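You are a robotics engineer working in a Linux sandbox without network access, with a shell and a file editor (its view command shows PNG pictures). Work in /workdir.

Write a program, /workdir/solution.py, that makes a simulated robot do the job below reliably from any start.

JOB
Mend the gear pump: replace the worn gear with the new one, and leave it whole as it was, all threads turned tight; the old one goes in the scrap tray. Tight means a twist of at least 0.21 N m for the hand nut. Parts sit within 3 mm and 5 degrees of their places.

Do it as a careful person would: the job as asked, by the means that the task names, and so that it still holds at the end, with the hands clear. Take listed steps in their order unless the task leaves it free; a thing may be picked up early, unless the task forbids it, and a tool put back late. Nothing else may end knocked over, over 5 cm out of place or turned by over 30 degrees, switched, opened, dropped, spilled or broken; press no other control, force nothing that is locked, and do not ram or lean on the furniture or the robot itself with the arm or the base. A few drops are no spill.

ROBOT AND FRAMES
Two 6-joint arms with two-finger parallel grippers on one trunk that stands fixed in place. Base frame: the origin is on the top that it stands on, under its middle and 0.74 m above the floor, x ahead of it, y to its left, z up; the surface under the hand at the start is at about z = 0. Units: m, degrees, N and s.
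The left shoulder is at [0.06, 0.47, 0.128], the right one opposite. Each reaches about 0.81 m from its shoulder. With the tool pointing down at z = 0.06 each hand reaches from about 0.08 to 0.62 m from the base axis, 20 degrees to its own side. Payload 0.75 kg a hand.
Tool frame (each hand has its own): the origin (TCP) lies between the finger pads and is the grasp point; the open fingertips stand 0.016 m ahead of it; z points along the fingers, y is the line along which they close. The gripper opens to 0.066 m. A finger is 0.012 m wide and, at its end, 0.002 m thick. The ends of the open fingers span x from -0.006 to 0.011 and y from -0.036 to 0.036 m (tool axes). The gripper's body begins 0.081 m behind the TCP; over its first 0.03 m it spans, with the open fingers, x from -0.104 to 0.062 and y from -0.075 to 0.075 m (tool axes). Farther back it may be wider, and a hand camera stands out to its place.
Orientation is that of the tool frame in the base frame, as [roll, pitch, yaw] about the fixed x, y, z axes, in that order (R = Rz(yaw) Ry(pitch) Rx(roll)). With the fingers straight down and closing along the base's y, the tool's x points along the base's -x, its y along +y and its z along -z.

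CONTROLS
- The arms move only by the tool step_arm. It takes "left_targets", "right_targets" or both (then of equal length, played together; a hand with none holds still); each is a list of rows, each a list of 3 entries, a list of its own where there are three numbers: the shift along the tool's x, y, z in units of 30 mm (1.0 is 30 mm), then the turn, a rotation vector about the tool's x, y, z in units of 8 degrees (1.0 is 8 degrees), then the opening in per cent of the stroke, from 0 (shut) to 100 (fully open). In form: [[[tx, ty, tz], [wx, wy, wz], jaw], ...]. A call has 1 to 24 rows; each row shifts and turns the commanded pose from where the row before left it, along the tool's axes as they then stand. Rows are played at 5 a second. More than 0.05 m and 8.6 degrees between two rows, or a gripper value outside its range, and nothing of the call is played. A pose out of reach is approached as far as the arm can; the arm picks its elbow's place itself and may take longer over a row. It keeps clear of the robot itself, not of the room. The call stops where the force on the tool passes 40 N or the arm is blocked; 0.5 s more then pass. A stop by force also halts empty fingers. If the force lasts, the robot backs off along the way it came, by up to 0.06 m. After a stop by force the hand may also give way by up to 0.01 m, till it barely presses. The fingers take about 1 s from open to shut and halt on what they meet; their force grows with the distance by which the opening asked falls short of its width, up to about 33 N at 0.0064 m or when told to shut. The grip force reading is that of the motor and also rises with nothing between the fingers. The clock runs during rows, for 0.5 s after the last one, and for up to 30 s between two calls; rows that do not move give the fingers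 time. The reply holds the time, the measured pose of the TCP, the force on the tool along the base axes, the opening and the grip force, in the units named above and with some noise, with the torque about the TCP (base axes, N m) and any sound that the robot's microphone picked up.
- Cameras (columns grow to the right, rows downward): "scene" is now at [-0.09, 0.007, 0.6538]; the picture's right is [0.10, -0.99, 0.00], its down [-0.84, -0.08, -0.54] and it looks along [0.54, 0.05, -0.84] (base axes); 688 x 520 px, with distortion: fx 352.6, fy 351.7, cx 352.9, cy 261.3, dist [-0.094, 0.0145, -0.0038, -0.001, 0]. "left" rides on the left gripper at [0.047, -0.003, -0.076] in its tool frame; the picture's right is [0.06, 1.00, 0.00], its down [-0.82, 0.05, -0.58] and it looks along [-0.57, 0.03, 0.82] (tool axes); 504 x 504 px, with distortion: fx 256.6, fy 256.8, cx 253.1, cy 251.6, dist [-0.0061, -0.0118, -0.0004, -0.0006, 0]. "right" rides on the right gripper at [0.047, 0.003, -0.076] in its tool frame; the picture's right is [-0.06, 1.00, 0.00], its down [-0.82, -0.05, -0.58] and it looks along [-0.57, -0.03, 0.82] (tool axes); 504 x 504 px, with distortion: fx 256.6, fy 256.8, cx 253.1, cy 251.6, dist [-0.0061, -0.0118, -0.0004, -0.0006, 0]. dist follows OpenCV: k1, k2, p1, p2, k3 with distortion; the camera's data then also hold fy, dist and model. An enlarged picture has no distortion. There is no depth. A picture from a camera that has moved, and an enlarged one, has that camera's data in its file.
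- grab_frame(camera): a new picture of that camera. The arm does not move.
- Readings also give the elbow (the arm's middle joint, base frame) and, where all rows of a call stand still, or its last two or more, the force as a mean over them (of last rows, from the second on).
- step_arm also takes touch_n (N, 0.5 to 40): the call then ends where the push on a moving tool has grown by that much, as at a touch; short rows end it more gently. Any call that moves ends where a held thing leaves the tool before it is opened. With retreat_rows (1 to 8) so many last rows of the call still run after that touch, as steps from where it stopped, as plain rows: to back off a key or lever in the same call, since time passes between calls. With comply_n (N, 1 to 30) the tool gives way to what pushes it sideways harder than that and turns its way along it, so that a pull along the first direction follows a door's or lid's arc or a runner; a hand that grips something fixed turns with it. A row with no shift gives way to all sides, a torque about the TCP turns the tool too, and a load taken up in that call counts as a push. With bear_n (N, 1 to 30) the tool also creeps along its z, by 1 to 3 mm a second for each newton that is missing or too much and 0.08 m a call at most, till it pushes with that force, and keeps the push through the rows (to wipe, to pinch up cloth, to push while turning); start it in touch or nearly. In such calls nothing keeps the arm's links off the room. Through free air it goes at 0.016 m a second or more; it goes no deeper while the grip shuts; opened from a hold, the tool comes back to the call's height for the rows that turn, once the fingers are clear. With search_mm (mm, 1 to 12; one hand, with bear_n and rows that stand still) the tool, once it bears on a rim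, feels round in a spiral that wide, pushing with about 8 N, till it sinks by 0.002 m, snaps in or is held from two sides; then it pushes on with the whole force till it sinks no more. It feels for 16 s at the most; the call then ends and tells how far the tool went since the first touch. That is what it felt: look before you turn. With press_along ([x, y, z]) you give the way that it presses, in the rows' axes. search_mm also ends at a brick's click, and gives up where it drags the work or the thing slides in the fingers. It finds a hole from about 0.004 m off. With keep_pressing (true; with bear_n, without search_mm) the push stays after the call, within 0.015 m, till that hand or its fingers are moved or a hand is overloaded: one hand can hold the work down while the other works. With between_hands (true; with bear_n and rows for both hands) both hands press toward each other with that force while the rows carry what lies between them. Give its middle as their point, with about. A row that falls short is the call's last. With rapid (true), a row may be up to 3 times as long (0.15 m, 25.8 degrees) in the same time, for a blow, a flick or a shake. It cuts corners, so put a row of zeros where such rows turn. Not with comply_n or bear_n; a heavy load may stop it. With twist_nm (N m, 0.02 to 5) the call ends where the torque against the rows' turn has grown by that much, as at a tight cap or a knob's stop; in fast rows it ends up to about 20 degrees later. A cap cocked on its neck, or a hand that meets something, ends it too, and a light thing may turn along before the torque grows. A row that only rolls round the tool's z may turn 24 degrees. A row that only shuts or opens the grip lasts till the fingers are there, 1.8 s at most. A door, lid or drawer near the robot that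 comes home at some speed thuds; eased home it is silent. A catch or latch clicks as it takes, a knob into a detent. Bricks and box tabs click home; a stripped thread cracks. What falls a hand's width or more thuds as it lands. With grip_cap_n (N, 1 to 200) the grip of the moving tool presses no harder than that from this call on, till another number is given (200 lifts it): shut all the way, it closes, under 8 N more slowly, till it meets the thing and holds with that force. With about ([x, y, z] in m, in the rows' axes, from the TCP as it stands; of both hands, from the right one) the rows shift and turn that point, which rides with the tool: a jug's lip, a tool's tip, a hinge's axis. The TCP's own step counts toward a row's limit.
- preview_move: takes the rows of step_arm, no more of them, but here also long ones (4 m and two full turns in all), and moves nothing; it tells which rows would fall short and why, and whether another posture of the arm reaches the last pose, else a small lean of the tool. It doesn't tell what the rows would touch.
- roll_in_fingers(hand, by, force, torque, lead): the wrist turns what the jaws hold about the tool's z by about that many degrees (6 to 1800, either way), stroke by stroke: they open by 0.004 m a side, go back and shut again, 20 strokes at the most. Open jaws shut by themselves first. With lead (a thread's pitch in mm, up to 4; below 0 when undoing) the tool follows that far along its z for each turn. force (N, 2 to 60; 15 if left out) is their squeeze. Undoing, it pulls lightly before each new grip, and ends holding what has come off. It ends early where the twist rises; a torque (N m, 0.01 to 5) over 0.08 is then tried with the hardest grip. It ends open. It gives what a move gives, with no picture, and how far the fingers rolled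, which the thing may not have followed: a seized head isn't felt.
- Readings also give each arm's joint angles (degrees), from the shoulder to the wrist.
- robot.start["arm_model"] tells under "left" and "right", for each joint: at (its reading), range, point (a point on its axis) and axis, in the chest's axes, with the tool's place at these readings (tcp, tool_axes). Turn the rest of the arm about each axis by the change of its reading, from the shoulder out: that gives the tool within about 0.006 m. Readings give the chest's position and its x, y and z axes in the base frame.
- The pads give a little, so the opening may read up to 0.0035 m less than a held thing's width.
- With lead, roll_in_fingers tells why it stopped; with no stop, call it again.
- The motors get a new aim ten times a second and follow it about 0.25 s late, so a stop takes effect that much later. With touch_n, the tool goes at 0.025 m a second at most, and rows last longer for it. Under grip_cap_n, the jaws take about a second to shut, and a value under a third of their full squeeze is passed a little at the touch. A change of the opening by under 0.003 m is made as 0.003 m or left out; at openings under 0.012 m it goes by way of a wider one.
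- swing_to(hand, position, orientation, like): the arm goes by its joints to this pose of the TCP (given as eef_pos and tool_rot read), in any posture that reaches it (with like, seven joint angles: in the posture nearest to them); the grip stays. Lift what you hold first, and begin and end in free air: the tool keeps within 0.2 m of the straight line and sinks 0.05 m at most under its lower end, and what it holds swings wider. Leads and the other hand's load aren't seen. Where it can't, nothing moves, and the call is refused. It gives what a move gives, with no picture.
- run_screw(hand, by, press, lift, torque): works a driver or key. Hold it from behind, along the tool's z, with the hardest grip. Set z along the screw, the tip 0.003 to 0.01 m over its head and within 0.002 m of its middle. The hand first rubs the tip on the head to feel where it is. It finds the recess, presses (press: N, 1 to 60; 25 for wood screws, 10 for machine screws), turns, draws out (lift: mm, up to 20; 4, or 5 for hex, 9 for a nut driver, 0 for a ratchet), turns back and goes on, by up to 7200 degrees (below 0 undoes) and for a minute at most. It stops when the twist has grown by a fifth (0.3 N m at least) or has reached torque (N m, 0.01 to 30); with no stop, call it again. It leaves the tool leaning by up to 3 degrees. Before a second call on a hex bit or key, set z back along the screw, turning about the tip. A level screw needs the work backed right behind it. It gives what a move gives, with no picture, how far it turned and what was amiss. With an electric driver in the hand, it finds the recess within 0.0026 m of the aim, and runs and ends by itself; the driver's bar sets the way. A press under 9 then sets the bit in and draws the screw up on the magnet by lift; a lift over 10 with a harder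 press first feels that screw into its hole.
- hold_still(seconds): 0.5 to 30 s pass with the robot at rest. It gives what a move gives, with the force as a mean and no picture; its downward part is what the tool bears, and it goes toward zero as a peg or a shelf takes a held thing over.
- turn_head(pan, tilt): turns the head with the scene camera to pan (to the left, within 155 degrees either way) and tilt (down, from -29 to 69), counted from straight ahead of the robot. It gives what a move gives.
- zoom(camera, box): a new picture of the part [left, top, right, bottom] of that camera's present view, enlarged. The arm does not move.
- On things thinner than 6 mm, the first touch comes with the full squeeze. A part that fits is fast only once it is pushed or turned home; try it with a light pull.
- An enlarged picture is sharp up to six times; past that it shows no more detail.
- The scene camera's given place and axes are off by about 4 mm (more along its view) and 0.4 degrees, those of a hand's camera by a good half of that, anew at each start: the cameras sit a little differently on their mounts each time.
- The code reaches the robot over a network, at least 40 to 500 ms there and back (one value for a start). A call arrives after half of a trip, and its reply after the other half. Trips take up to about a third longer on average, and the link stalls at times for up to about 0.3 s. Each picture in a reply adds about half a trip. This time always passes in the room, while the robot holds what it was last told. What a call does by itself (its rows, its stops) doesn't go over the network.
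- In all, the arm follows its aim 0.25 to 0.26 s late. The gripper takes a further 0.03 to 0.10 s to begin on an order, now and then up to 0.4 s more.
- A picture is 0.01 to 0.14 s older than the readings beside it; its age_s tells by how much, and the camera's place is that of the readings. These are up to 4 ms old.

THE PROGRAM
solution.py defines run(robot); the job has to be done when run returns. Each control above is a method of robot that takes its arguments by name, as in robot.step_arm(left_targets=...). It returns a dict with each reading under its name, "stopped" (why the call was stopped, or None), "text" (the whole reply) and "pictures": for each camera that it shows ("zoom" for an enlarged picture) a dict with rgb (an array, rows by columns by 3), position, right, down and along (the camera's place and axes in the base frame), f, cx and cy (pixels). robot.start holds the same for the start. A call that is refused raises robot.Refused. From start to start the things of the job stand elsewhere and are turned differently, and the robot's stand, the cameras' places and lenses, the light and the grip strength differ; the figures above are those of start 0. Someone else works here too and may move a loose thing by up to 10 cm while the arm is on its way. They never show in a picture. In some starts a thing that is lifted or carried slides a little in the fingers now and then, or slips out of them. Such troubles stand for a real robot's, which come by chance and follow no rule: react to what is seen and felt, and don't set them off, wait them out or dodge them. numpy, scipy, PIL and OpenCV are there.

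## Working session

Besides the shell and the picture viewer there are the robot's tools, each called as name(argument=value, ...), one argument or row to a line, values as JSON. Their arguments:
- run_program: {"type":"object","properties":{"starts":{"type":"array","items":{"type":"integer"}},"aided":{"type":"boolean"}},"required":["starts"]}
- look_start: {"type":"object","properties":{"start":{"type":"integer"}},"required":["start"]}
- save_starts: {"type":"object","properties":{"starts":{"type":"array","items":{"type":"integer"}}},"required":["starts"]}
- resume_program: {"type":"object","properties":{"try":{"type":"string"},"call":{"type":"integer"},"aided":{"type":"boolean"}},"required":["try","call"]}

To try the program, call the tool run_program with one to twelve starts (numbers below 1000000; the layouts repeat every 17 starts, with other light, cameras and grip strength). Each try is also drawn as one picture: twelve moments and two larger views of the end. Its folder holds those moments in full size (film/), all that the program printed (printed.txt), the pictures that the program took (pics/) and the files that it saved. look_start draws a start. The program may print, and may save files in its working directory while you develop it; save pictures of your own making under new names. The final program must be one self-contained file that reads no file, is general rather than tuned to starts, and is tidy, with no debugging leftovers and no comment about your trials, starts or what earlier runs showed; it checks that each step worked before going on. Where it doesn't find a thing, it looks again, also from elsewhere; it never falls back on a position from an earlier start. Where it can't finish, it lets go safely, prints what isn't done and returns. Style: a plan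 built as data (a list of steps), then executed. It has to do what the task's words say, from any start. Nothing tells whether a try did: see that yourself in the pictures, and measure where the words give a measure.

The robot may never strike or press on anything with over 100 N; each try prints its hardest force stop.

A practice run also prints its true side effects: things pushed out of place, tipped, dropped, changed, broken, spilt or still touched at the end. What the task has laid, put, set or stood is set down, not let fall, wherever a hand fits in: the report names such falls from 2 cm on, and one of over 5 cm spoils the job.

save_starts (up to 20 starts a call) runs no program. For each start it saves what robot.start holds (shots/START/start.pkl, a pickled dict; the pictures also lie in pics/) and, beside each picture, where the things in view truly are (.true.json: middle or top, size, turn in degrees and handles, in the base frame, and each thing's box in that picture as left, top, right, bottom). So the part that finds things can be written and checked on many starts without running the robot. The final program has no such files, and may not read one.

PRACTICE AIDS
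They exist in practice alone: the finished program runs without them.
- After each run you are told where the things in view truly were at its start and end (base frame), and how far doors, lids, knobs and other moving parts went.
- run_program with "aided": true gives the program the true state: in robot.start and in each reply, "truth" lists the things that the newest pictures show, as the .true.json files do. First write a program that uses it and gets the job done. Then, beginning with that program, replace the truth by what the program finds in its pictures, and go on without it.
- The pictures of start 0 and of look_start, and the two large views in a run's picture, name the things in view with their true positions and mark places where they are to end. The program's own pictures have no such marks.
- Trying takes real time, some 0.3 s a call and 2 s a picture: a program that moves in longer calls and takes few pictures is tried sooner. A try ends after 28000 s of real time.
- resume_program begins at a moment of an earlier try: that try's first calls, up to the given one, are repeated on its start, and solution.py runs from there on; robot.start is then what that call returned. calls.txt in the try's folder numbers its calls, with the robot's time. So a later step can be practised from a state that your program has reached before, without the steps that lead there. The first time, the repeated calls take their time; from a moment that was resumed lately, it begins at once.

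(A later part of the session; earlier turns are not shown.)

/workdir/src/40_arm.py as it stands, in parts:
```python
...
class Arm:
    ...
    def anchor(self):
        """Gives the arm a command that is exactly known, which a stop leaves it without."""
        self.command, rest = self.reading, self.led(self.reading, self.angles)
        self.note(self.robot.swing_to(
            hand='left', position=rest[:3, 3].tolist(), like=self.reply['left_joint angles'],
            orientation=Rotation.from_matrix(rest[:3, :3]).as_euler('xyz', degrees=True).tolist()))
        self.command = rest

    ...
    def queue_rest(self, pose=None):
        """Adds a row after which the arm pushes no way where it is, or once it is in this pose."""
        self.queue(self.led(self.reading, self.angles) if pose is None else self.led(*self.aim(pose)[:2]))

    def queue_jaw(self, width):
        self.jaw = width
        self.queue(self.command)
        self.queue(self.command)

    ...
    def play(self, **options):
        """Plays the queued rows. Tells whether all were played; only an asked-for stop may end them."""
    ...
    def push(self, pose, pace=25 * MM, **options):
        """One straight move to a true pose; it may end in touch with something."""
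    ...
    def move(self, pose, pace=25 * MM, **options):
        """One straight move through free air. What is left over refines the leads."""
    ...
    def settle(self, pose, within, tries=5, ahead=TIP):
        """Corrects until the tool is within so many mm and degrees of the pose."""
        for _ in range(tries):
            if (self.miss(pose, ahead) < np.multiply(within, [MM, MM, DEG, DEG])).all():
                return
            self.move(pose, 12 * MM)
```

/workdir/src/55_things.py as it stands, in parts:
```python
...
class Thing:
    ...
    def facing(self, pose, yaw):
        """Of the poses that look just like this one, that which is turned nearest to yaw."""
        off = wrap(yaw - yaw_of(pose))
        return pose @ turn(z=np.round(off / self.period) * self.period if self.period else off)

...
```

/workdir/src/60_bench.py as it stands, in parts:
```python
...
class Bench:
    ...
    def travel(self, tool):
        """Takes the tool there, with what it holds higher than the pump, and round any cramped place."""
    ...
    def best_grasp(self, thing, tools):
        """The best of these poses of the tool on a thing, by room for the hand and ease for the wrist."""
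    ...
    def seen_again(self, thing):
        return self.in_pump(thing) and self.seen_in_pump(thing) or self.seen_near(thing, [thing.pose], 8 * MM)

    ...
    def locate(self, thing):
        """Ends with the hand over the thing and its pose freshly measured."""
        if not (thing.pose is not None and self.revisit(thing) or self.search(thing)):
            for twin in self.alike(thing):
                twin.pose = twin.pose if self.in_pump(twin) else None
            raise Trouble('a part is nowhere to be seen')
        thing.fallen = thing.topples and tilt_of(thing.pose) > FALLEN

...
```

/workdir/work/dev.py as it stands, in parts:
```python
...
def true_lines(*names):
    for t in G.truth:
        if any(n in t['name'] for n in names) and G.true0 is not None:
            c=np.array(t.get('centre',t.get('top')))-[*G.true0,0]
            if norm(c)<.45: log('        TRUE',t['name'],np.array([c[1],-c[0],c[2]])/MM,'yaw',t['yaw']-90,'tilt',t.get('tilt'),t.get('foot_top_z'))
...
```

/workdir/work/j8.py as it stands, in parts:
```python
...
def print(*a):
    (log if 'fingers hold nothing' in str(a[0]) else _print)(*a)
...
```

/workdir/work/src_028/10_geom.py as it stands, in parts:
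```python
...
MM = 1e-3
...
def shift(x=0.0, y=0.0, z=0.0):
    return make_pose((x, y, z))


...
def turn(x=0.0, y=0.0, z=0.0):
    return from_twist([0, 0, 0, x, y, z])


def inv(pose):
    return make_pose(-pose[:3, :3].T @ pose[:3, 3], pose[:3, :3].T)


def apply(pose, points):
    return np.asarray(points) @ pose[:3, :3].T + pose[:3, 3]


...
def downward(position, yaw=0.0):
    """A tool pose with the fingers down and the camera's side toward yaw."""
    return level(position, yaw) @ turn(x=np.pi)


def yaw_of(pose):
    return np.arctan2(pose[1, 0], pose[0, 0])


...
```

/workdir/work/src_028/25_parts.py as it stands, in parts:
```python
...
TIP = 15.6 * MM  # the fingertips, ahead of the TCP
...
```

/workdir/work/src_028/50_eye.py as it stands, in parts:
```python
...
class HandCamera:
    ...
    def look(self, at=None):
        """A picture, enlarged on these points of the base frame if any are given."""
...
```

View /workdir/work/a.png

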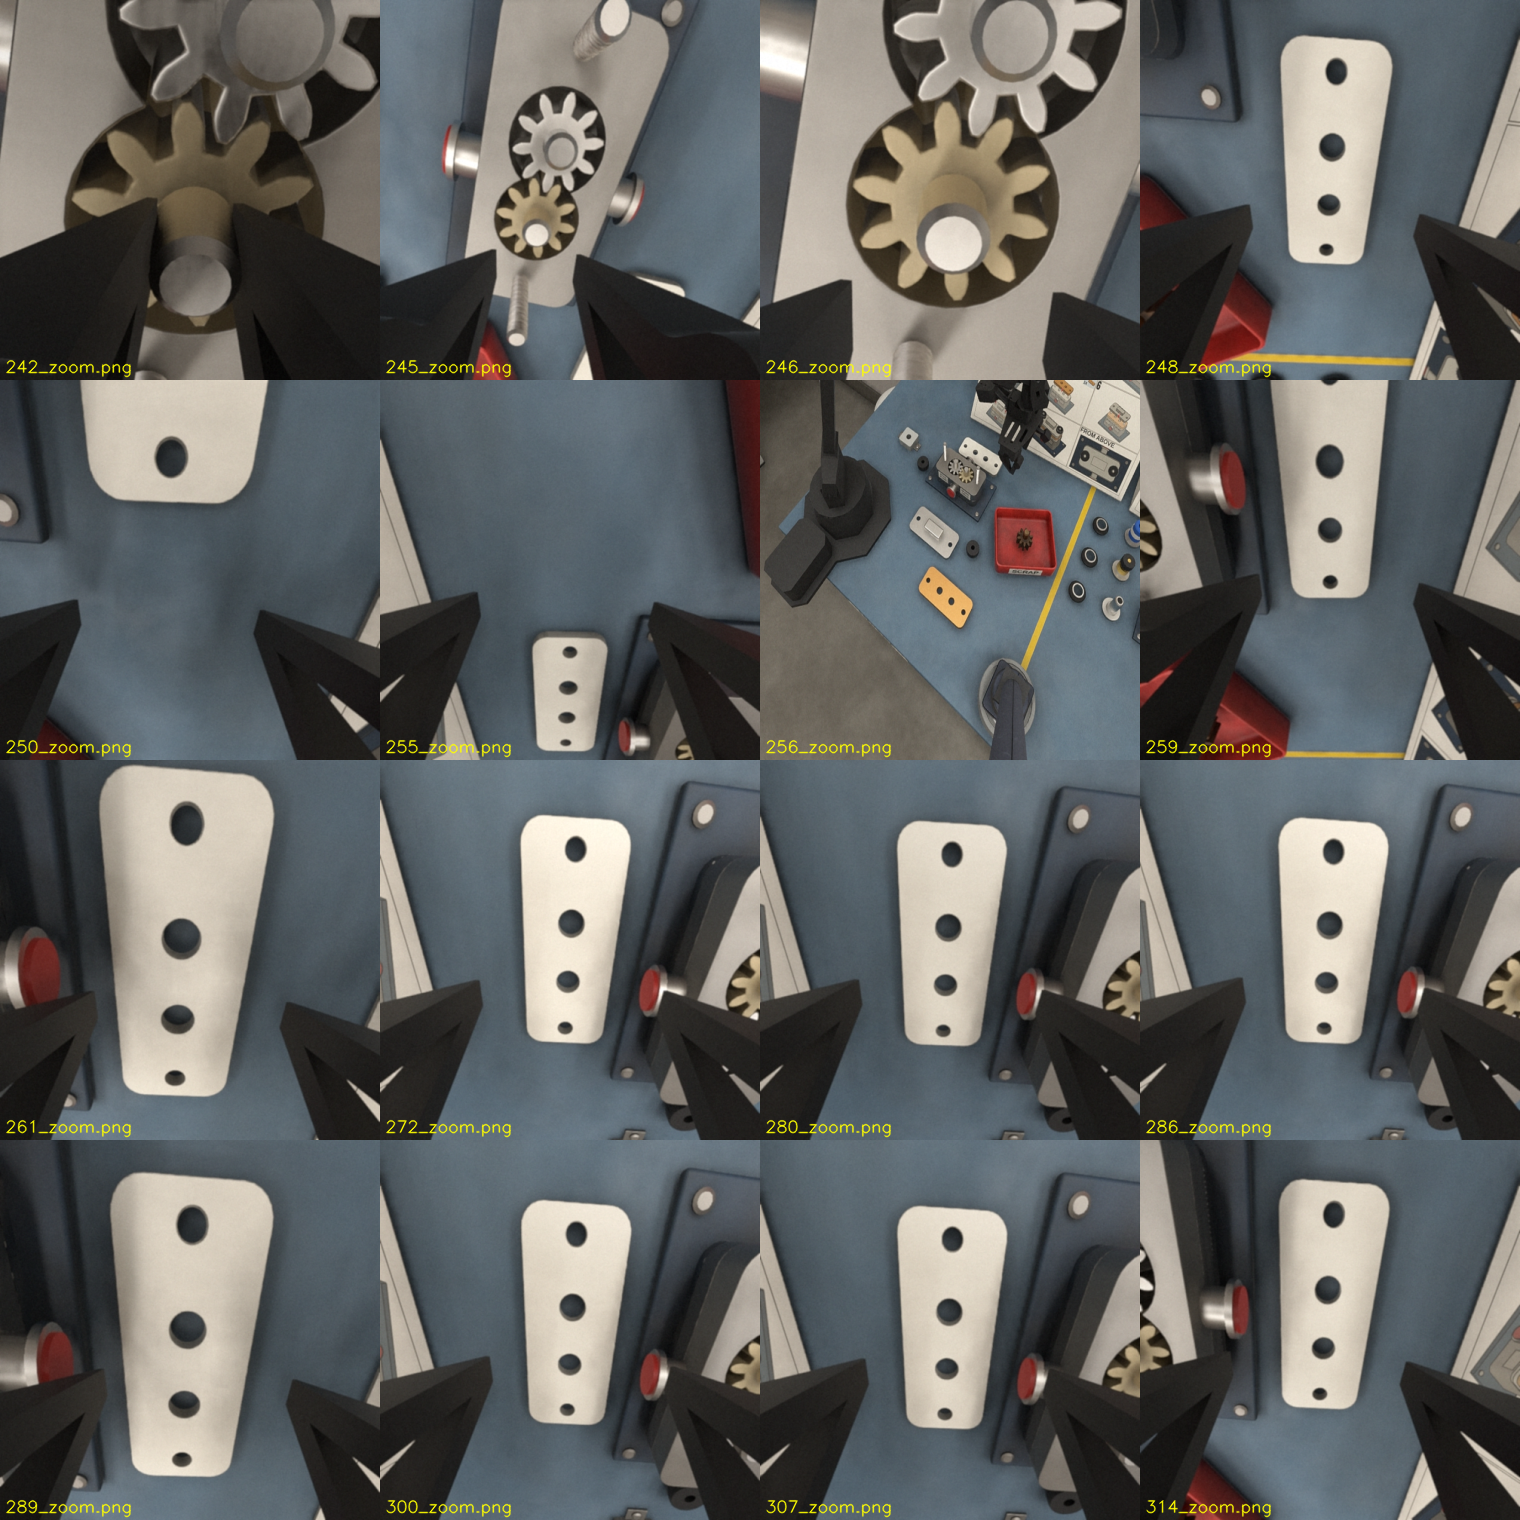

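```bash
cd /workdir && cat src/40_arm.py src/50_eye.py; cat work/dev.py
```

```text
# ----------------------------------------------------------------------------
# The arm: its readings are corrected by what its camera sees, and its commands
# lead each joint by that joint's friction.
# ----------------------------------------------------------------------------

JOINTS = [0, 1, 3, 4, 5, 6]
JOINT_STIFFNESS = 200  # N m per radian
WRIST_END = 165 * DEG


class Trouble(Exception):
    """A step did not come out as it should."""


class Arm:
    def __init__(self, robot):
        self.robot = robot
        model = robot.start['arm_model']['left']
        chest = make_pose(robot.start['chest position'], np.transpose(robot.start['chest axes']))
        self.pivots = apply(chest, model['point'])[JOINTS]
        axes = np.array(model['axis'])[JOINTS] @ chest[:3, :3].T
        self.axes = axes / norm(axes)[:, None]
        self.model_angles = np.array(model['at'])[JOINTS] * DEG
        self.ranges = np.array(model['range'])[JOINTS] * DEG
        tool_axes = Rotation.from_matrix(np.transpose(model['tool_axes'])).as_matrix()
        self.model_pose = chest @ make_pose(model['tcp'], tool_axes)
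        self.sightings = []
        self.usual_leads = np.array([[-0.25, -1.6, -0.65, -0.25, -0.35, -0.3],
                                     [0.25, 0.05, 0.05, 0.3, 0.3, 0.3]]) * DEG
        self.leads = self.usual_leads.copy()
        self.load = 0.0
        self.rows = []
        self.note(robot.start)
        self.jaw = min(self.opening, STROKE)
        self.anchor()

    def note(self, reply):
        self.reply = reply
        axes = Rotation.from_euler('xyz', reply['left_tool_rot'], degrees=True).as_matrix()
        self.reading = make_pose(reply['left_eef_pos'], axes)
        self.angles = np.array(reply['left_joint angles'])[JOINTS] * DEG
        self.opening = reply['left_opening']
        self.holding = self.opening > 3 * MM and reply['left_grasp_force'] > 8
        self.pull = -reply['left_contact_force'][2]
        self.torque = reply['left_moment'][2]

    def chain(self, angles):
        """The tool's pose at these joint angles, and the twist that each joint gives it."""
        moved, lines = np.eye(4), []
        for pivot, axis, angle in zip(self.pivots, self.axes, angles - self.model_angles):
            lines.append((apply(moved, pivot), moved[:3, :3] @ axis))
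            moved = moved @ shift(*pivot) @ turn(*axis * angle) @ shift(*-pivot)
        pose = moved @ self.model_pose
        pivots, axes = map(np.array, zip(*lines))
        pivots, axes = apply(inv(pose), pivots), axes @ pose[:3, :3]
        return pose, np.hstack([np.cross(pivots, axes), axes]).T

    def angles_for(self, reading):
        """The joint angles, near the present ones, at which the tool would read like this."""
        angles = self.angles
        goal = self.chain(angles)[0] @ inv(self.reading) @ reading
        for _ in range(25):
            pose, jacobian = self.chain(angles)
            step = np.linalg.lstsq(jacobian, to_twist(inv(pose) @ goal), rcond=1e-4)[0]
            angles = angles + step / max(1, np.abs(step).max() / 0.35)
            if np.abs(step).max() < 1e-5:
                break
        return wrap(angles)

    def error_at(self, angles):
        """The twist from the read to the true tool pose in this posture, with its covariance."""
        jacobian = self.chain(angles)[1]
        information, pull = np.eye(6) / (3 * DEG) ** 2, np.zeros(6)
        apart = [norm((angles - posture) * [2, 1, 1, 1, 1, 0.03]) + 0.05 * abs(load - self.load)
                 for posture, load, _, _ in self.sightings]
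        for rank, index in enumerate(np.argsort(apart)[:8]):
            offsets, certainty = self.sightings[index][2:]
            drift = (0.03 * DEG + 0.01 * apart[index]) ** 2 * (1 + rank)
            weight = np.linalg.solve(np.eye(6) + certainty * drift, certainty)
            information, pull = information + weight, pull + weight @ offsets
        covariance = np.linalg.inv(information)
        return jacobian @ covariance @ pull, jacobian @ covariance @ jacobian.T

    def learn(self, reading, true_pose, information):
        """Keeps a sighting of the tool's true pose as offsets of the joints."""
        angles = self.angles_for(reading)
        jacobian = self.chain(angles)[1]
        offsets = np.linalg.solve(jacobian, to_twist(inv(reading) @ true_pose))
        self.sightings.append((angles, self.load, offsets, jacobian.T @ information @ jacobian))

    @property
    def pose(self):
        """Where the tool truly is."""
        return self.reading @ from_twist(self.error_at(self.angles)[0])

    def reading_for(self, pose):
        reading = pose
        for _ in range(2):
            reading = pose @ inv(from_twist(self.error_at(self.angles_for(reading))[0]))
        return reading

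    def bearing(self, place):
        """The direction from the shoulder to a place."""
        return np.arctan2(*(place - self.pivots[0, :2])[::-1])

    def reaches(self, pose):
        angles = self.angles_for(pose)
        margin = np.minimum(angles - self.ranges[:, 0], self.ranges[:, 1] - angles).min()
        easy_wrist = abs(angles[3]) < 70 * DEG and angles[4] > 25 * DEG
        return (margin > 6 * DEG and easy_wrist and norm(pose[:2, 3] - self.pivots[0, :2]) > 0.12
                and norm(self.chain(angles)[0][:3, 3] - pose[:3, 3]) < 5 * MM)

    def led(self, reading, angles, urge=0):
        """The command for this reading, as each joint is urged on (1), back (-1) or not at all."""
        pose, jacobian = self.chain(angles)
        rest = self.leads.mean(0)
        lead = rest + np.abs(urge) * (np.where(urge > 0, self.leads[1], self.leads[0]) - rest)
        lead[:3] += pose[2, :3] @ jacobian[:3, :3] * self.load / JOINT_STIFFNESS
        return reading @ from_twist(jacobian @ lead)

    def anchor(self):
        """Gives the arm a command that is exactly known, which a stop leaves it without."""
        self.command, rest = self.reading, self.led(self.reading, self.angles)
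        self.note(self.robot.swing_to(
            hand='left', position=rest[:3, 3].tolist(), like=self.reply['left_joint angles'],
            orientation=Rotation.from_matrix(rest[:3, :3]).as_euler('xyz', degrees=True).tolist()))
        self.command = rest

    def queue(self, pose, pace=25 * MM, roll=0.0, turn_pace=8 * DEG):
        """Adds rows that go straight to this command, rolling by about that angle."""
        start = self.command
        way, change = pose[:3, 3] - start[:3, 3], inv(start) @ pose
        roll += wrap(np.arctan2(change[1, 0] - change[0, 1], change[0, 0] + change[1, 1]) - roll)
        lean = to_twist(change @ turn(z=-roll))[3:]
        count = np.ceil(max(norm(way) / pace, np.hypot(norm(lean), roll) / turn_pace, 1))
        for part in np.arange(1, count + 1) / count:
            pose = shift(*way * part) @ start @ turn(*lean * part) @ turn(z=roll * part)
            step = to_twist(inv(self.command) @ pose).round(9)
            self.rows.append([(step[:3] / 0.03).tolist(), (step[3:] / (8 * DEG)).tolist(),
                              float(np.clip(100 * self.jaw / STROKE, 0, 100))])
            self.command = pose

    def queue_rest(self, pose=None):
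        """Adds a row after which the arm pushes no way where it is, or once it is in this pose."""
        self.queue(self.led(self.reading, self.angles) if pose is None else self.led(*self.aim(pose)[:2]))

    def queue_jaw(self, width):
        self.jaw = width
        self.queue(self.command)
        self.queue(self.command)

    def queue_roll(self, angle, pace=None):
        self.queue(self.command @ turn(z=angle), roll=angle, turn_pace=pace or 23.8 * DEG)

    def play(self, **options):
        """Plays the queued rows. Tells whether all were played; only an asked-for stop may end them."""
        rows, self.rows = self.rows, []
        for first in range(0, len(rows), 24):
            self.note(self.robot.step_arm(left_targets=rows[first:first + 24], **options))
            stop = 'a pose is out of reach' if 'out of reach' in self.reply['text'] else self.reply['stopped']
            if stop:
                self.anchor()
                if 'asked' not in stop:
                    raise Trouble(stop)
                return False
        return True

    def aim(self, pose):
        """The reading and joint angles for a true pose, and the roll that leads there."""
        goal = self.reading_for(pose)
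        angles = self.angles_for(goal)
        if (angles < self.ranges[:, 0]).any() or (angles > self.ranges[:, 1]).any():
            raise Trouble('a pose is out of reach')
        return goal, angles, (angles - self.angles) @ [1, 0, 0, 0, 0, -1]

    def left_over(self, goal):
        twist = to_twist(inv(self.reading) @ goal)
        if norm(twist[:3]) > 20 * MM or norm(twist[3:]) > 6 * DEG:
            raise Trouble('the arm fell short of a pose')
        return twist

    def push(self, pose, pace=25 * MM, **options):
        """One straight move to a true pose; it may end in touch with something."""
        goal, angles, roll = self.aim(pose)
        urge = np.clip((angles - self.angles) / (0.15 * DEG), -1, 1)
        if norm(goal[:3, 3] - self.reading[:3, 3]) > pace:
            self.queue(self.led(self.reading, self.angles, urge))
        self.queue(self.led(goal, angles, urge), pace, roll)
        return self.play(**options)

    def move(self, pose, pace=25 * MM, **options):
        """One straight move through free air. What is left over refines the leads."""
        goal, angles, _ = self.aim(pose)
        urge = np.clip((angles - self.angles) / (0.15 * DEG), -1, 1)
        if not self.push(pose, pace, **options):
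            raise Trouble('the hand met something')
        left_over = np.linalg.solve(self.chain(self.angles)[1], self.left_over(goal))
        self.leads += 0.4 * np.clip(left_over, -0.3 * DEG, 0.3 * DEG) * np.array([1 - urge, 1 + urge]) / 2
        self.leads = np.clip(self.leads, self.usual_leads - 0.8 * DEG, self.usual_leads + 0.8 * DEG)

    def travel(self, pose, height):
        """Up to this height, across and down to within a few mm of a true pose."""
        goal, angles, roll = self.aim(pose)
        rise, drop = (max(height - end[2, 3], 0) for end in (self.pose, pose))
        self.queue(shift(z=rise) @ self.led(self.reading, self.angles))
        self.queue(self.command)
        spin = self.angles[5] - angles[5]
        if abs(spin) > 40 * DEG:
            self.queue_roll(spin)
            roll -= spin
        end = self.led(goal, angles)
        self.queue(shift(z=drop) @ end, 30 * MM, roll)
        self.queue(self.command)
        self.queue(end)
        self.play()
        self.left_over(goal)

    def miss(self, pose, ahead):
        """How far a point ahead of the TCP is from where this pose has it: sideways, up, tilted, turned."""
        off = to_twist(inv(pose @ shift(z=ahead)) @ self.pose @ shift(z=ahead))
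        return np.array([norm(off[:2]), abs(off[2]), norm(off[3:5]), abs(off[5])])

    def settle(self, pose, within, tries=5, ahead=TIP):
        """Corrects until the tool is within so many mm and degrees of the pose."""
        for _ in range(tries):
            if (self.miss(pose, ahead) < np.multiply(within, [MM, MM, DEG, DEG])).all():
                return
            self.move(pose, 12 * MM)


# ----------------------------------------------------------------------------
# The hand's camera
# ----------------------------------------------------------------------------

def adjoint(pose):
    """Carries twists from a frame with this pose into the frame that the pose is given in."""
    axes = pose[:3, :3]
    return np.block([[axes, np.cross(pose[:3, 3], axes.T).T], [np.zeros((3, 3)), axes]])


def box_around(view, points, margin, least):
    """A box with the picture's proportions that holds these points of the base frame."""
    pixels = np.clip(view.pixels_of(points), 0, view.size)
    low, high = pixels.min(0) - margin, pixels.max(0) + margin
    size = view.size * np.clip(((high - low) / view.size).max(), least, 0.98)
    corner = np.clip((low + high - size) / 2, 0, view.size - size)
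    return [int(value) for value in np.r_[corner, corner + size]]


class HandCamera:
    DESIGN_PLACE = np.array([47.0, -2.9, -75.8]) * MM

    def __init__(self, robot, arm):
        self.robot, self.arm = robot, arm
        self.lens = View(robot.start['pictures']['left'])
        self.mount = make_pose(self.DESIGN_PLACE, (inv(arm.reading) @ self.lens.pose)[:3, :3])
        self.stated_mount = self.mount
        self.mat = np.zeros(3)
        self.stated_error = (self.lens.pose - arm.reading @ self.mount)[:3, 3]

    def look(self, at=None):
        """A picture, enlarged on these points of the base frame if any are given."""
        if at is None:
            view = View(self.robot.grab_frame(camera='left')['pictures']['left'], self.mat)
        else:
            self.lens.pose = self.arm.pose @ self.mount
            box = box_around(self.lens, at, 14, 0.25)
            view = View(self.robot.zoom(camera='left', box=box)['pictures']['zoom'], self.mat)
        self.arm.reading = shift(*-self.stated_error) @ view.pose @ inv(self.stated_mount)
        view.pose = self.arm.pose @ self.mount
        fingers = Fingers(self.arm.opening)
        for side in (1, -1):
            outline = resample(fingers.place(fingers.SHADOW, side), MM)[0]
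            cv2.fillPoly(view.blocked, [np.rint(view.project(apply(inv(self.mount), outline))).astype(np.int32)], 1)
        view.blocked = cv2.dilate(view.blocked, np.ones((9, 9)))
        return view

    def calibrate(self):
        """Finds the camera's true place on the hand from the outline of the open fingers."""
        fingers = [Fingers(self.arm.opening)]
        ends = np.vstack([points for points, _ in fingers[0].edges(None)])
        view = self.look(apply(self.arm.pose, np.vstack([ends * 1.2, ends + [0.01, 0, 0]])))
        view.blocked[:] = 0
        guess = inv(self.stated_mount)
        start = best_alignment(view, fingers, [shift(z=z * MM) @ guess for z in range(-10, 11, 2)], 45)[1]
        fit = fit_edges(view, fingers, guess, spread(3, 3, 0.15, 0.15), reaches=(5, 3, 2, 1.5, 1), start=start)
        if fit.support > 0.85:
            self.mount = inv(fit.pose)
        return fit.support > 0.85

    def doubt(self, pose):
        """The covariance of where a thing that truly has this pose will appear."""
        into_thing = adjoint(inv(pose) @ self.arm.pose)
        doubt = 4 * self.arm.error_at(self.arm.angles)[1] + spread(0.5, 0.5, 0.15, 0.15)
        return into_thing @ doubt @ into_thing.T

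    def adopt(self, view, pump_pose, fit):
        """Corrects the arm's readings by where the pump appears in this picture."""
        view.pose = pump_pose @ inv(fit.pose)
        tool = view.pose @ inv(self.mount)
        into_pump = adjoint(inv(pump_pose) @ tool)
        self.arm.learn(self.arm.reading, tool, into_pump.T @ fit.information @ into_pump / 4)


# ============================ development wrapper ============================
import pickle, os, time, glob, json, traceback
np.set_printoptions(precision=2, suppress=True, linewidth=170)
def tw(T):
    t=to_twist(T); return np.r_[t[:3]/MM,t[3:]/DEG]
class G: fitter=None; robot=None; f=None; nfit=0; true0=None; t0=time.time(); tag=''; truth=[]; marks=[]
def log(*a):
    G.f.write(' '.join(str(x) for x in a)+'\n'); G.f.flush()
def PP():
    p=G.fitter and G.fitter.bench.pump
    return np.eye(4) if p is None or p is False else p
def show_pose(T):
    T=inv(PP())@T; return '%s yaw %.1f tilt %s'%(T[:3,3]/MM,yaw_of(T)/DEG,T[:2,2]/DEG)
def true_lines(*names):
    for t in G.truth:
        if any(n in t['name'] for n in names) and G.true0 is not None:
            c=np.array(t.get('centre',t.get('top')))-[*G.true0,0]
            if norm(c)<.45: log('        TRUE',t['name'],np.array([c[1],-c[0],c[2]])/MM,'yaw',t['yaw']-90,'tilt',t.get('tilt'),t.get('foot_top_z'))
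class Proxy:
    def __init__(s,robot): s.r=robot; s.start=robot.start; s.Refused=robot.Refused; s.n=0; s.last=robot.start; s.t=robot.start.get('t')
    def __getattr__(s,name):
        fn=getattr(s.r,name)
        def call(**k):
            r=fn(**k); s.n+=1; s.last=r; s.t=r.get('t',s.t)
            if r.get('truth'): G.truth=r['truth']
            o={a:b for a,b in k.items() if 'targets' not in a}
            line='%d %s %s'%(s.n,name,o or '')
            if 'left_targets' in k:
                rows=k['left_targets']; line+=' rows %d d %s w %s jaw %.1f'%(len(rows),np.sum([x[0] for x in rows],0)*30,np.sum([x[1] for x in rows],0)*8,rows[-1][2]*.66)
            if 'left_eef_pos' in r:
                line+='\n      t %.1f (%.0f) F %s M %s open %.1f grip %.1f q5 %.1f'%(r['t'],time.time()-G.t0,np.array(r['left_contact_force']),np.array(r['left_moment']),r['left_opening']*1e3,r['left_grasp_force'],r['left_joint angles'][6])
                if G.fitter:
                    arm=G.fitter.arm; old=dict(arm.__dict__); arm.note(r); line+=' tip '+show_pose(arm.pose@shift(z=TIP)); arm.__dict__.update(old)
                if r.get('stopped'): line+='\n      STOP '+r['stopped']
                if r.get('sound'): line+='\n      SOUND '+str(r['sound'])
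            log(line)
            return r
        return call
_fit_edges=fit_edges
def fit_edges(view,shape,guess,doubt,others=(),**o):
    fit=_fit_edges(view,shape,guess,doubt,others,**o); G.nfit+=1
    name=next((k for k,v in globals().items() if v is shape and k.isupper()),'other')
    log('    fit %d %s sup %.2f n %d %s  off %s'%(G.nfit,name,fit.support,fit.count,show_pose(view.pose@fit.pose),tw(inv(guess)@fit.pose)))
    im=((view.rgb/255)**.8*255).astype(np.uint8)
    for pose,col in ((guess,(255,0,255)),(fit.pose,(0,255,0))):
        p=visible_edges(shape,pose,others)[0]; px=view.project(apply(pose,p))
        for u in px[view.shows(px)][::1 if col[1] else 3]: cv2.circle(im,tuple(int(x) for x in np.rint(u*16)),12,col,-1,cv2.LINE_AA,4)
    cv2.putText(im,'%d %s %.2f c%d'%(G.nfit,name,fit.support,G.robot.n),(4,18),0,.6,(255,255,0),2)
    cv2.imwrite('fit_%04d.jpg'%G.nfit,im[...,::-1],[1,88])
    d={k:v for k,v in view.__dict__.items() if k not in('rgb','blocked')}
    G.fits.append(dict(n=G.nfit,call=G.robot.n,name=name,view=d,blocked=cv2.imencode('.png',view.blocked)[1],guess=guess,doubt=doubt,options=o,pose=fit.pose,pump=PP(),truth=G.truth,place=G.place,
        others=[(next((k for k,v in globals().items() if v is s and k.isupper()),None),p) for s,p in others]))
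    return fit
G.fits=[]
_accept=Bench.accept
def accept(self,view,thing,fit,**k):
    found=_accept(self,view,thing,fit,**k); name=next(k for k,v in self.things.items() if v is thing)
    log('    recognise',name,found,'sup %.2f tilt %.0f'%(fit.support,tilt_of(view.pose@fit.pose)/DEG),'centre',apply(inv(PP())@view.pose@fit.pose,[0,0,thing.height/2])/MM); true_lines(name.split()[-1] if 'nut' in name else name); return found
Bench.accept=accept
_outlines=Bench.outlines_at
def outlines_at(self,view,thing,place):
    log('  > outlines',apply(inv(PP()),place)/MM); G.place=(next(k for k,v in self.things.items() if v is thing),place); return _outlines(self,view,thing,place)
Bench.outlines_at=outlines_at
_identify=Bench.identify
def identify(self,view,thing,guesses):
    log('  > identify first fit',G.nfit+1)
    try: return _identify(self,view,thing,guesses)
    finally: G.place=None
G.place=None
Bench.identify=identify
def traced(cls,*names):
    for name in names:
        def make(fn,name):
            def call(self,*a,**k):
                log('  >',name); return fn(self,*a,**k)
            return call
        setattr(cls,name,make(getattr(cls,name),name))
traced(Fitter,*[n for n in Fitter.__dict__ if n[0]!='_' and not any(s[1] is getattr(Fitter,n) for s in PLAN)]); traced(Bench,'locate','search','inspect','measure_grip','free_spot','travel')
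def print(*a):
    import builtins; builtins.print(*a); log('PRINT',*a)
def save_state(fitter,number):
    b=fitter.bench; cut=lambda o,*k:{a:v for a,v in o.__dict__.items() if a not in k}
    state=dict(number=number,t=G.robot.t,call=G.robot.n,start=G.start,true0=G.true0,arm=cut(fitter.arm,'robot','reply'),eye=cut(b.eye,'robot','arm','lens'),lens=b.eye.lens.__dict__,
        bench=cut(b,'robot','arm','eye','things','held','scene'),scene=b.scene.__dict__,held=next((k for k,v in b.things.items() if v is b.held),None),things={k:(v.home,v.pose,v.fallen) for k,v in b.things.items()})
    for k in('lens','scene'): state[k]=dict(state[k],rgb=state[k]['rgb'].astype(np.uint8)[:1,:1],blocked=state[k]['blocked'].shape)
    pickle.dump(state,open('ckpt_%02d.pkl'%number,'wb'))
def load_state(robot):
    states=[pickle.load(open(f,'rb')) for f in sorted(glob.glob('/workdir/runs/*_start%d*/ckpt_*.pkl'%G.start))]
    s=min(states[::-1],key=lambda s:abs(s['t']-robot.start['t'])+50*norm(s['arm']['reading'][:3,3]-robot.start['left_eef_pos']))
    print('resuming at step',s['number'],'t',s['t'],robot.start['t'])
    def new(cls,d): o=cls.__new__(cls); o.__dict__.update(d); return o
    view=lambda d:new(View,dict(d,blocked=np.zeros(d['blocked'],np.uint8)))
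    arm=new(Arm,dict(s['arm'],robot=robot)); arm.note(robot.start)
    b=new(Bench,dict(s['bench'],robot=robot,arm=arm,things=loose_things(),scene=view(s['scene']),eye=new(HandCamera,dict(s['eye'],robot=robot,arm=arm,lens=view(s['lens'])))))
    for k,(home,pose,fallen) in s['things'].items(): b.things[k].home,b.things[k].pose,b.things[k].fallen=home,pose,fallen
    b.held=b.things.get(s['held']); G.true0=s['true0']; robot.n=s['call']
    return new(Fitter,dict(arm=arm,bench=b)),s['number']
def steps(fitter,first,last):
    for number in range(first,min(last,len(PLAN))):
        log('=====',number,PLAN[number][0]); ok=carry_out(fitter,PLAN[number],G.robot.Refused)
        (log if ok else print)('step',number,PLAN[number][0],'ok' if ok else 'FAILED','call',G.robot.n,'t',G.robot.t,'real %.0f'%(time.time()-G.t0))
        log('LEADS',(fitter.arm.leads/DEG).ravel())
        if not ok: return False
        if 'left_eef_pos' not in G.robot.last: G.robot.hold_still(seconds=.5)
        save_state(fitter,number+1); G.marks.append('%d@%d'%(number+1,G.robot.n))
        pickle.dump(G.fits,open('fits.pkl','wb'))
    return True
def run(robot):
    G.f=open('calls.log','a'); G.start=int(os.getcwd().split('_start')[-1].split('_')[0]); G.robot=robot=Proxy(robot); G.t0=time.time()
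    for t in robot.start.get('truth',[]):
        if t['name']=='pump cover': G.true0=t['centre'][:2]
    try:
        fitter,first=load_state(robot) if robot.start['t']>1 else (Fitter(robot),0)
        G.fitter=fitter; first and log('===== 0 resumed'); job(fitter,first)
    except Exception: print(traceback.format_exc())
    finally: pickle.dump(G.fits,open('fits.pkl','wb')); print('ckpts',*G.marks,'real %.0f'%(time.time()-G.t0))
```

```bash
cd /workdir; cp -r src work/src_034; cat work/j9.py work/j2.py work/j7.py; grep -h ckpts runs/033_*/printed.txt; ls -d runs/033_*; cat work/lg.sh; cat src/10_geom.py src/20_solids.py
```

```text
ATTEMPTS=4
def job(fitter,first):
    a=fitter.arm; a.anchor(); a.queue_jaw(STROKE); a.play()
    steps(fitter,first,first+1)
def job(fitter,first): steps(fitter,first,99)
ATTEMPTS=6
DONE=set(); STEP=[0]
_lift=Fitter.lift
def lift(self):
    """fault injection: the first lift of each step ends with the part let fall"""
    a=self.arm; b=self.bench; z0=a.pose[2,3]; _lift(self)
    if STEP[0] in DONE or STEP[0] not in WHICH: return
    DONE.add(STEP[0]); rng=np.random.default_rng(G.start*100+STEP[0]); name=next(k for k,v in b.things.items() if v is b.held)
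    dz=max(z0+rng.uniform(28,42)*MM-a.pose[2,3],0)
    a.push(shift(*rng.normal(0,1.5*MM,2),dz)@a.pose,7*MM)
    a.queue_jaw(min(a.opening+6*MM,STROKE)); a.play(); a.queue(shift(z=12*MM)@a.command); a.queue_jaw(0); a.play(); G.robot.grab_frame(camera='left')
    c=min([t for t in G.truth if name.split()[-1] in t['name'] and (name in t['name'] or 'nut' in name or 'cover' in name)] or [None],key=lambda t:t and norm(np.array(t['centre'])-a.pose[:3,3]))
    print('  drop',name,'c%d'%G.robot.n,c and (np.round(apply(inv(PP()),c['centre'])/MM),c.get('tilt')))
Fitter.lift=lift
WHICH=range(1,14)
_print=print
def print(*a):
    (log if 'fingers hold nothing' in str(a[0]) else _print)(*a)
def job(fitter,first):
    for n in range(first,len(PLAN)):
        STEP[0]=n
        if not steps(fitter,n,n+1): break
ckpts 1@12 2@85 3@124 4@145 5@166 6@188 7@196 8@220 9@250 10@288 11@317 12@355 13@423 14@484 15@501 16@506 17@509 real 1130
ckpts 1@12 2@48 3@85 4@108 5@129 6@150 7@157 8@184 9@212 10@241 11@272 12@302 13@368 14@437 15@458 16@463 17@466 real 1124
ckpts 1@12 2@51 3@92 4@113 5@135 6@159 7@166 8@192 9@268 10@298 11@329 12@357 13@419 14@486 15@595 16@600 17@603 real 1447
ckpts 1@12 2@50 3@88 4@111 5@133 6@156 7@163 8@192 9@227 10@254 11@279 12@310 13@372 14@435 15@458 16@463 17@466 real 944
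runs/033_start62
runs/033_start64
runs/033_start65
runs/033_start70
#!/bin/bash
# lg.sh RUN FROMCALL TOCALL: short log
work/brief.sh $1 $2 $3 250 | grep -v "^ > \(measure_grip\|seat_for\|travel\|locate\|take\|turn_nut\|lift\|close_on\)" | sed -E "s/ w \[[^]]*\]//; s/'touch_n'/T/; s/'twist_nm'/W/; s/ jaw [0-9.]+//; s/ t [0-9.]+//; s/recognise/rec/; s/centre //" | cut -c1-${4:-150}
from dataclasses import dataclass, field
from itertools import combinations, islice

import cv2
import numpy as np
from scipy import linalg, ndimage
from scipy.spatial.transform import Rotation

MM = 1e-3
DEG = np.pi / 180


# ----------------------------------------------------------------------------
# Poses: 4 x 4 matrices. A twist is a shift followed by a rotation vector.
# ----------------------------------------------------------------------------

def make_pose(position=(0, 0, 0), axes=np.eye(3)):
    pose = np.eye(4)
    pose[:3, :3], pose[:3, 3] = axes, position
    return pose


def shift(x=0.0, y=0.0, z=0.0):
    return make_pose((x, y, z))


def from_twist(twist):
    return make_pose(twist[:3], Rotation.from_rotvec(twist[3:]).as_matrix())


def to_twist(pose):
    return np.r_[pose[:3, 3], Rotation.from_matrix(pose[:3, :3]).as_rotvec()]


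def turn(x=0.0, y=0.0, z=0.0):
    return from_twist([0, 0, 0, x, y, z])


def inv(pose):
    return make_pose(-pose[:3, :3].T @ pose[:3, 3], pose[:3, :3].T)


def apply(pose, points):
    return np.asarray(points) @ pose[:3, :3].T + pose[:3, 3]


def level(position, yaw=0.0):
    """The pose of a thing that stands upright."""
    return shift(*position) @ turn(z=yaw)


def downward(position, yaw=0.0):
    """A tool pose with the fingers down and the camera's side toward yaw."""
    return level(position, yaw) @ turn(x=np.pi)


def yaw_of(pose):
    return np.arctan2(pose[1, 0], pose[0, 0])


def tilt_of(pose):
    return np.arccos(np.clip(pose[2, 2], -1, 1))


def wrap(angle, period=2 * np.pi):
    return (angle + period / 2) % period - period / 2


def norm(vector):
    return np.linalg.norm(vector, axis=-1)


def spread(xy, z, tilt, yaw):
    """The covariance of a twist, from standard deviations in millimetres and degrees."""
    return np.diag([xy * MM, xy * MM, z * MM, tilt * DEG, tilt * DEG, yaw * DEG]) ** 2


# ----------------------------------------------------------------------------
# Solids: they give the edges to look for and tell what they hide.
# ----------------------------------------------------------------------------

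def resample(corners, spacing, closed=True):
    """Evenly spaced points along a polyline, with their tangents."""
    corners = np.asarray(corners, float)
    if closed:
        corners = np.vstack([corners, corners[:1]])
    run = np.r_[0, np.cumsum(norm(np.diff(corners, axis=0)))]
    count = max(int(run[-1] / spacing), 20 if closed else 3)
    at = (np.arange(count) + 0.5) * run[-1] / count

    def along(s):
        return np.column_stack([np.interp(s, run, column) for column in corners.T])

    tangents = along(at + 0.2 * MM) - along(at - 0.2 * MM)
    return along(at), tangents / norm(tangents)[:, None]


def lifted(flat, z):
    return np.column_stack([flat, np.full(len(flat), z)])


class Prism:
    """An upright solid on a rounded rectangle; sizes are given in mm.

    shows names its useful edges: (t)op, (h)oles, (b)ottom and the (s)ides of a cylinder.
    """

    def __init__(self, length, width, corner, z, at=(0, 0), holes=(), shows='th', spacing=2.0):
        self.core = (np.array([length, width]) / 2 - corner) * MM
        self.corner = corner * MM
        self.bottom, self.top = z[0] * MM, z[1] * MM
        self.at = np.array(at) * MM
        self.holes = [(np.array([x * MM, 0]), bore * MM / 2) for x, bore in holes]
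        self.shows = shows
        self.rim = resample(self.outline() + self.at, spacing * MM)
        angles = np.linspace(0, 2 * np.pi, 48, endpoint=False)
        ring = np.column_stack([np.cos(angles), -np.sin(angles)])
        self.hole_rims = [resample(at + radius * ring, 1.2 * MM) for at, radius in self.holes]

    def outline(self):
        arcs = []
        for quarter, signs in enumerate([(1, 1), (-1, 1), (-1, -1), (1, -1)]):
            angles = (quarter + np.linspace(0, 1, 13)) * np.pi / 2
            arcs.append(self.core * signs + self.corner * np.column_stack([np.cos(angles), np.sin(angles)]))
        return np.vstack(arcs)

    def gap(self, flat):
        """How far points lie outside the outline."""
        over = np.abs(flat - self.at) - self.core
        return norm(np.maximum(over, 0)) + np.minimum(over.max(-1), 0) - self.corner

    def edges(self, eye):
        """Points and tangents of the edges that face the eye."""
        near, far = (self.top, self.bottom) if eye[2] > self.bottom else (self.bottom, self.top)
        flat, tangents = self.rim
        found = []
        for p, t in [self.rim] * ('t' in self.shows) + self.hole_rims * ('h' in self.shows):
            found.append((lifted(p, near), lifted(t, 0)))
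        if 'b' in self.shows:
            facing = ((eye[:2] - flat) * tangents[:, ::-1] * [1, -1]).sum(1) / norm(eye - lifted(flat, far))
            wide = facing * abs(near - far) > 1.5 * MM
            found.append((lifted(flat[wide], far), lifted(tangents[wide], 0)))
        for x, y in self.sides(eye):
            found.append(resample([(x, y, self.bottom), (x, y, self.top)], 2.5 * MM, closed=False))
        return found

    def sides(self, eye):
        """Where its upright edges stand."""
        away = eye[:2] - self.at
        if 's' not in self.shows or norm(away) < 2 * self.corner:
            return []
        angles = np.arctan2(away[1], away[0]) + np.array([1, -1]) * np.arccos(self.corner / norm(away))
        return self.at + self.corner * np.column_stack([np.cos(angles), np.sin(angles)])

    def hides(self, points, eye, margin):
        """Which points have this solid between them and the eye."""
        rise = eye[2] - points[:, 2]
        rise = np.where(np.abs(rise) < 1e-6, 1e-6, rise)
        ends = np.sort((np.array([[self.bottom], [self.top]]) - points[:, 2]) / rise, axis=0)
        beyond = (norm(points[:, :2] - self.at) + norm(self.core) + self.corner) / norm(points[:, :2] - eye[:2])
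        first, last = np.maximum(ends[0], 0), np.minimum(ends[1], np.minimum(beyond, 1))
        crossing = np.flatnonzero(last - first > 1e-4)
        parts = np.linspace(first[crossing], last[crossing], 9)[..., None]
        flat = points[crossing, :2] * (1 - parts) + eye[:2] * parts
        gap = self.gap(flat)
        for at, radius in self.holes:
            gap = np.maximum(gap, radius - norm(flat - at))
        hidden = np.zeros(len(points), bool)
        hidden[crossing] = (gap < margin).any(0)
        return hidden


class Cog(Prism):
    """A toothed wheel; flank lists the radius and half width along a tooth."""

    def __init__(self, teeth, flank, z):
        self.teeth, self.flank = teeth, np.array(flank) * MM
        super().__init__(2 * flank[-1][0], 2 * flank[-1][0], flank[-1][0], z, shows='tb', spacing=1.0)
        self.tips = self.outline().reshape(teeth, -1, 2)[:, len(flank) - 1:len(flank) + 1].reshape(-1, 2)

    def sides(self, eye):
        return self.tips if norm(eye[:2]) > 0.6 * norm(eye) else []

    def hides(self, points, eye, margin):
        return super().hides(points, eye, margin - 1.5 * MM * (margin < 0))

    def outline(self):
        tooth = lifted(np.vstack([self.flank * [1, -1], self.flank[::-1]]), 0)
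        return np.vstack([apply(turn(z=2 * np.pi * n / self.teeth), tooth)[:, :2] for n in range(self.teeth)])


class Walls(Prism):
    """A prism that is hollow but for its thin sides."""

    def gap(self, flat):
        return np.abs(super().gap(flat) + 2 * MM) - 2 * MM


def cylinder(diameter, z, at=(0, 0), **more):
    return Prism(diameter, diameter, diameter / 2, z, at, **more)


def visible_edges(shape, pose, others=()):
    """The points and tangents of a shape's edges that nothing hides.

    pose and the poses of the others, (shape, pose) pairs, are in the camera's frame.
    """
    eye = inv(pose)[:3, 3]
    found = [(p, t, np.full(len(p), n)) for n, solid in enumerate(shape) for p, t in solid.edges(eye)]
    points, tangents, owner = (np.concatenate(column) for column in zip(*found))
    hidden = np.zeros(len(points), bool)
    for n, solid in enumerate(shape):
        own = owner == n
        hidden[own] |= solid.hides(points[own], eye, -0.15 * MM)
        hidden[~own] |= solid.hides(points[~own], eye, 0.4 * MM)
    for other, other_pose in others:
        into = inv(other_pose) @ pose
        for solid in other:
            hidden |= solid.hides(apply(into, points), apply(into, eye), 1.2 * MM)
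    return points[~hidden], tangents[~hidden]


def carried(things, motion):
    return [(shape, motion @ pose) for shape, pose in things]


def corners_of(shape, pose):
    return apply(pose, np.vstack([lifted(s.rim[0], z) for s in shape for z in (s.bottom, s.top)]))


def clearance(points, things):
    """The least distance of each set of points from these (shape, pose) pairs."""
    least = np.full(points.shape[:-2], np.inf)
    for shape, pose in things:
        local = apply(inv(pose), points)
        for solid in shape:
            beyond = np.maximum(local[..., 2] - solid.top, solid.bottom - local[..., 2])
            least = np.minimum(least, np.maximum(solid.gap(local[..., :2]), beyond).min(-1))
    return least
```

```bash
cd /workdir && cat > work/j10.py <<'EOF'
def job(fitter,first):
    a=fitter.arm; b=fitter.bench; a.anchor()
    for name,jaw,z in [('wear plate',27.4,2),('bearing plate',27.4,4),('cover',52,11)]:
        p=b.things[name]; b.locate(p); a.jaw=jaw*MM
        def handle(yaw): return downward(apply(p.pose,[0,0,z*MM]),yaw_of(p.facing(p.pose,yaw-np.pi/2))+np.pi/2)@shift(x=-3.9*MM,z=-TIP)
        tool=b.best_grasp(p,[handle(0),handle(np.pi)]); yaw=yaw_of(tool)
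        b.travel(shift(z=45*MM)@tool); a.move(shift(z=16*MM)@tool); print(name,'again',b.seen_again(p))
        tool=handle(yaw); a.settle(shift(z=12*MM)@tool,(.5,3,1,1)); print(' seen',b.seen_again(p)); tool=handle(yaw); a.settle(shift(z=10*MM)@tool,(.5,3,1,1))
        print(' over',tw(inv(tool)@a.pose),'open',a.opening)
        ok=a.push(shift(z=-2*MM)@tool,2.5*MM,touch_n=10); print(' down',ok,tw(inv(tool)@a.pose),a.reply['left_contact_force']); b.eye.look(); true_lines(name)
        a.queue_rest(); a.queue_jaw(0); a.play(); print(' closed',a.opening,a.reply['left_grasp_force'],tw(inv(tool)@a.pose)); b.eye.look(); true_lines(name)
        a.load=p.weight; t0=a.pose
        try:
            a.push(shift(z=15*MM)@t0,7*MM); b.eye.look(); print(' lifted',a.opening,a.holding,[(t['centre'],t.get('tilt')) for t in G.truth if name.split()[0] in t['name']])
            a.push(shift(.0,.0,.05)@t0); a.push(shift(.0,.03,.05)@t0@turn(z=.5));a.push(shift(.0,.0,.05)@t0); b.eye.look(); print(' shaken',a.opening,a.holding,[(t['centre'],t.get('tilt')) for t in G.truth if name.split()[0] in t['name']])
            a.push(shift(z=10*MM)@t0); a.push(shift(z=-4*MM)@t0,2.5*MM,touch_n=8)
        except Trouble as e: print(' trouble',e)
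        a.load=0; a.queue_rest(); a.queue_jaw(jaw*MM); a.play(); a.push(shift(z=40*MM)@a.pose,10*MM); b.eye.look(); print(' left',[(t['centre'],t.get('tilt')) for t in G.truth if name.split()[0] in t['name']])
EOF
./mk j10
```

```text
1934 solution.py
```

resume_program(
  try="033_start70",
  call=227,
  aided=true,
)

```text
start 70: the program ran to its end; ended at 454 s after 84 calls; force stops 0; side effects: none; picture: runs/035_start70/film.png
truly, at the start (base frame, m): new gear middle [0.375, 0.333, 0.025], turned 86.0 degrees; wear plate middle [0.26, 0.222, 0.052], turned -90.0 degrees; bearing plate middle [0.26, 0.222, 0.061], turned -90.0 degrees; pump cover middle [0.26, 0.222, 0.077], turned -90.0 degrees; hand nut middle [0.26, 0.268, 0.084], turned -90.0 degrees; hand nut middle [0.26, 0.176, 0.084], turned -90.0 degrees; scrap tray top [0.232, 0.017, 0.004], turned -76.0 degrees; leaflet middle [0.539, -0.358, 0.133], turned -90.0 degrees; stirrer gland middle [0.262, -0.719, 0.077], turned -90.0 degrees; stem thermometer middle [0.2, -0.719, 0.049], turned -90.0 degrees; leaflet middle [0.566, 0.221, 0.133], turned -97.0 degrees; vent plug middle [0.315, -0.168, 0.024], turned -90.0 degrees; hose nozzle middle [0.24, -0.172, 0.024], turned -90.0 degrees; vacuum sensor middle [0.39, -0.172, 0.026], turned -90.0 degrees
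truly, at the end (base frame, m): drive gear middle [0.26, 0.238, 0.04], turned -90.0 degrees; new gear middle [0.26, 0.207, 0.04], turned 108.0 degrees; wear plate middle [0.355, 0.088, 0.004], turned -89.0 degrees; bearing plate middle [0.144, 0.143, 0.005], turned -120.0 degrees; pump cover middle [0.156, 0.271, 0.011], turned -90.0 degrees; hand nut middle [0.082, 0.216, 0.009], turned -153.0 degrees; hand nut middle [0.243, 0.116, 0.009], turned -137.0 degrees; worn gear middle [0.216, 0.049, 0.022], turned -152.0 degrees; scrap tray top [0.232, 0.018, 0.004], turned -76.0 degrees; scrap tray middle [0.232, 0.018, 0.018], turned -76.0 degrees; stirrer gland middle [0.262, -0.719, 0.077], turned -90.0 degrees; leaflet middle [0.539, -0.358, 0.133], turned -90.0 degrees; stem thermometer middle [0.2, -0.719, 0.049], turned -90.0 degrees; centring ring middle [0.226, -0.102, 0.007], turned -90.0 degrees; centring ring middle [0.298, -0.102, 0.007], turned -90.0 degrees; leaflet middle [0.566, 0.221, 0.133], turned -97.0 degrees
resuming at step 9 t 357.6 357.6
wear plate again True
 seen True
 over [ -0.36  -0.14 -10.12  -0.02  -0.02   0.02] open 0.0278
 down False [-0.98 -1.37 -6.68  0.29 -0.37 -0.01] [-0.3, -2.1, 0.1]
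 closed 0.0 26.1 [-1.07 -1.21 -6.7   0.19 -0.37 -0.01]
 lifted 0.0 False [([0.355, 0.088, 0.004], 0)]
 shaken 0.0 False [([0.355, 0.088, 0.004], 0)]
 left [([0.355, 0.088, 0.004], 0)]
bearing plate again True
 seen True
 over [ 0.19  0.32 -9.65 -0.   -0.04  0.45] open 0.027
 down False [ 1.63  1.76 -6.67 -0.19  0.17  0.14] [1.4, -3.2, -0.1]
 closed 0.0 25.8 [ 1.6   1.73 -6.67 -0.2   0.17  0.14]
 lifted 0.0 False [([0.143, 0.142, 0.005], 0)]
 shaken 0.0 False [([0.143, 0.142, 0.005], 0)]
 left [([0.144, 0.143, 0.005], 0)]
cover again True
 seen True
 over [  0.45   0.53 -10.38  -0.23   0.21   0.03] open 0.0522
 down False [-0.84  0.35  1.84  0.04 -0.11  0.11] [-1.4, -0.7, -5.3]
 closed 0.0437 32.8 [-0.95  0.47  1.73 -0.07 -0.11  0.21]
 lifted 0.0437 True [([0.156, 0.269, 0.027], 1)]
 shaken 0.0437 True [([0.156, 0.27, 0.06], 0)]
 left [([0.156, 0.271, 0.011], 0)]
ckpts real 95
```

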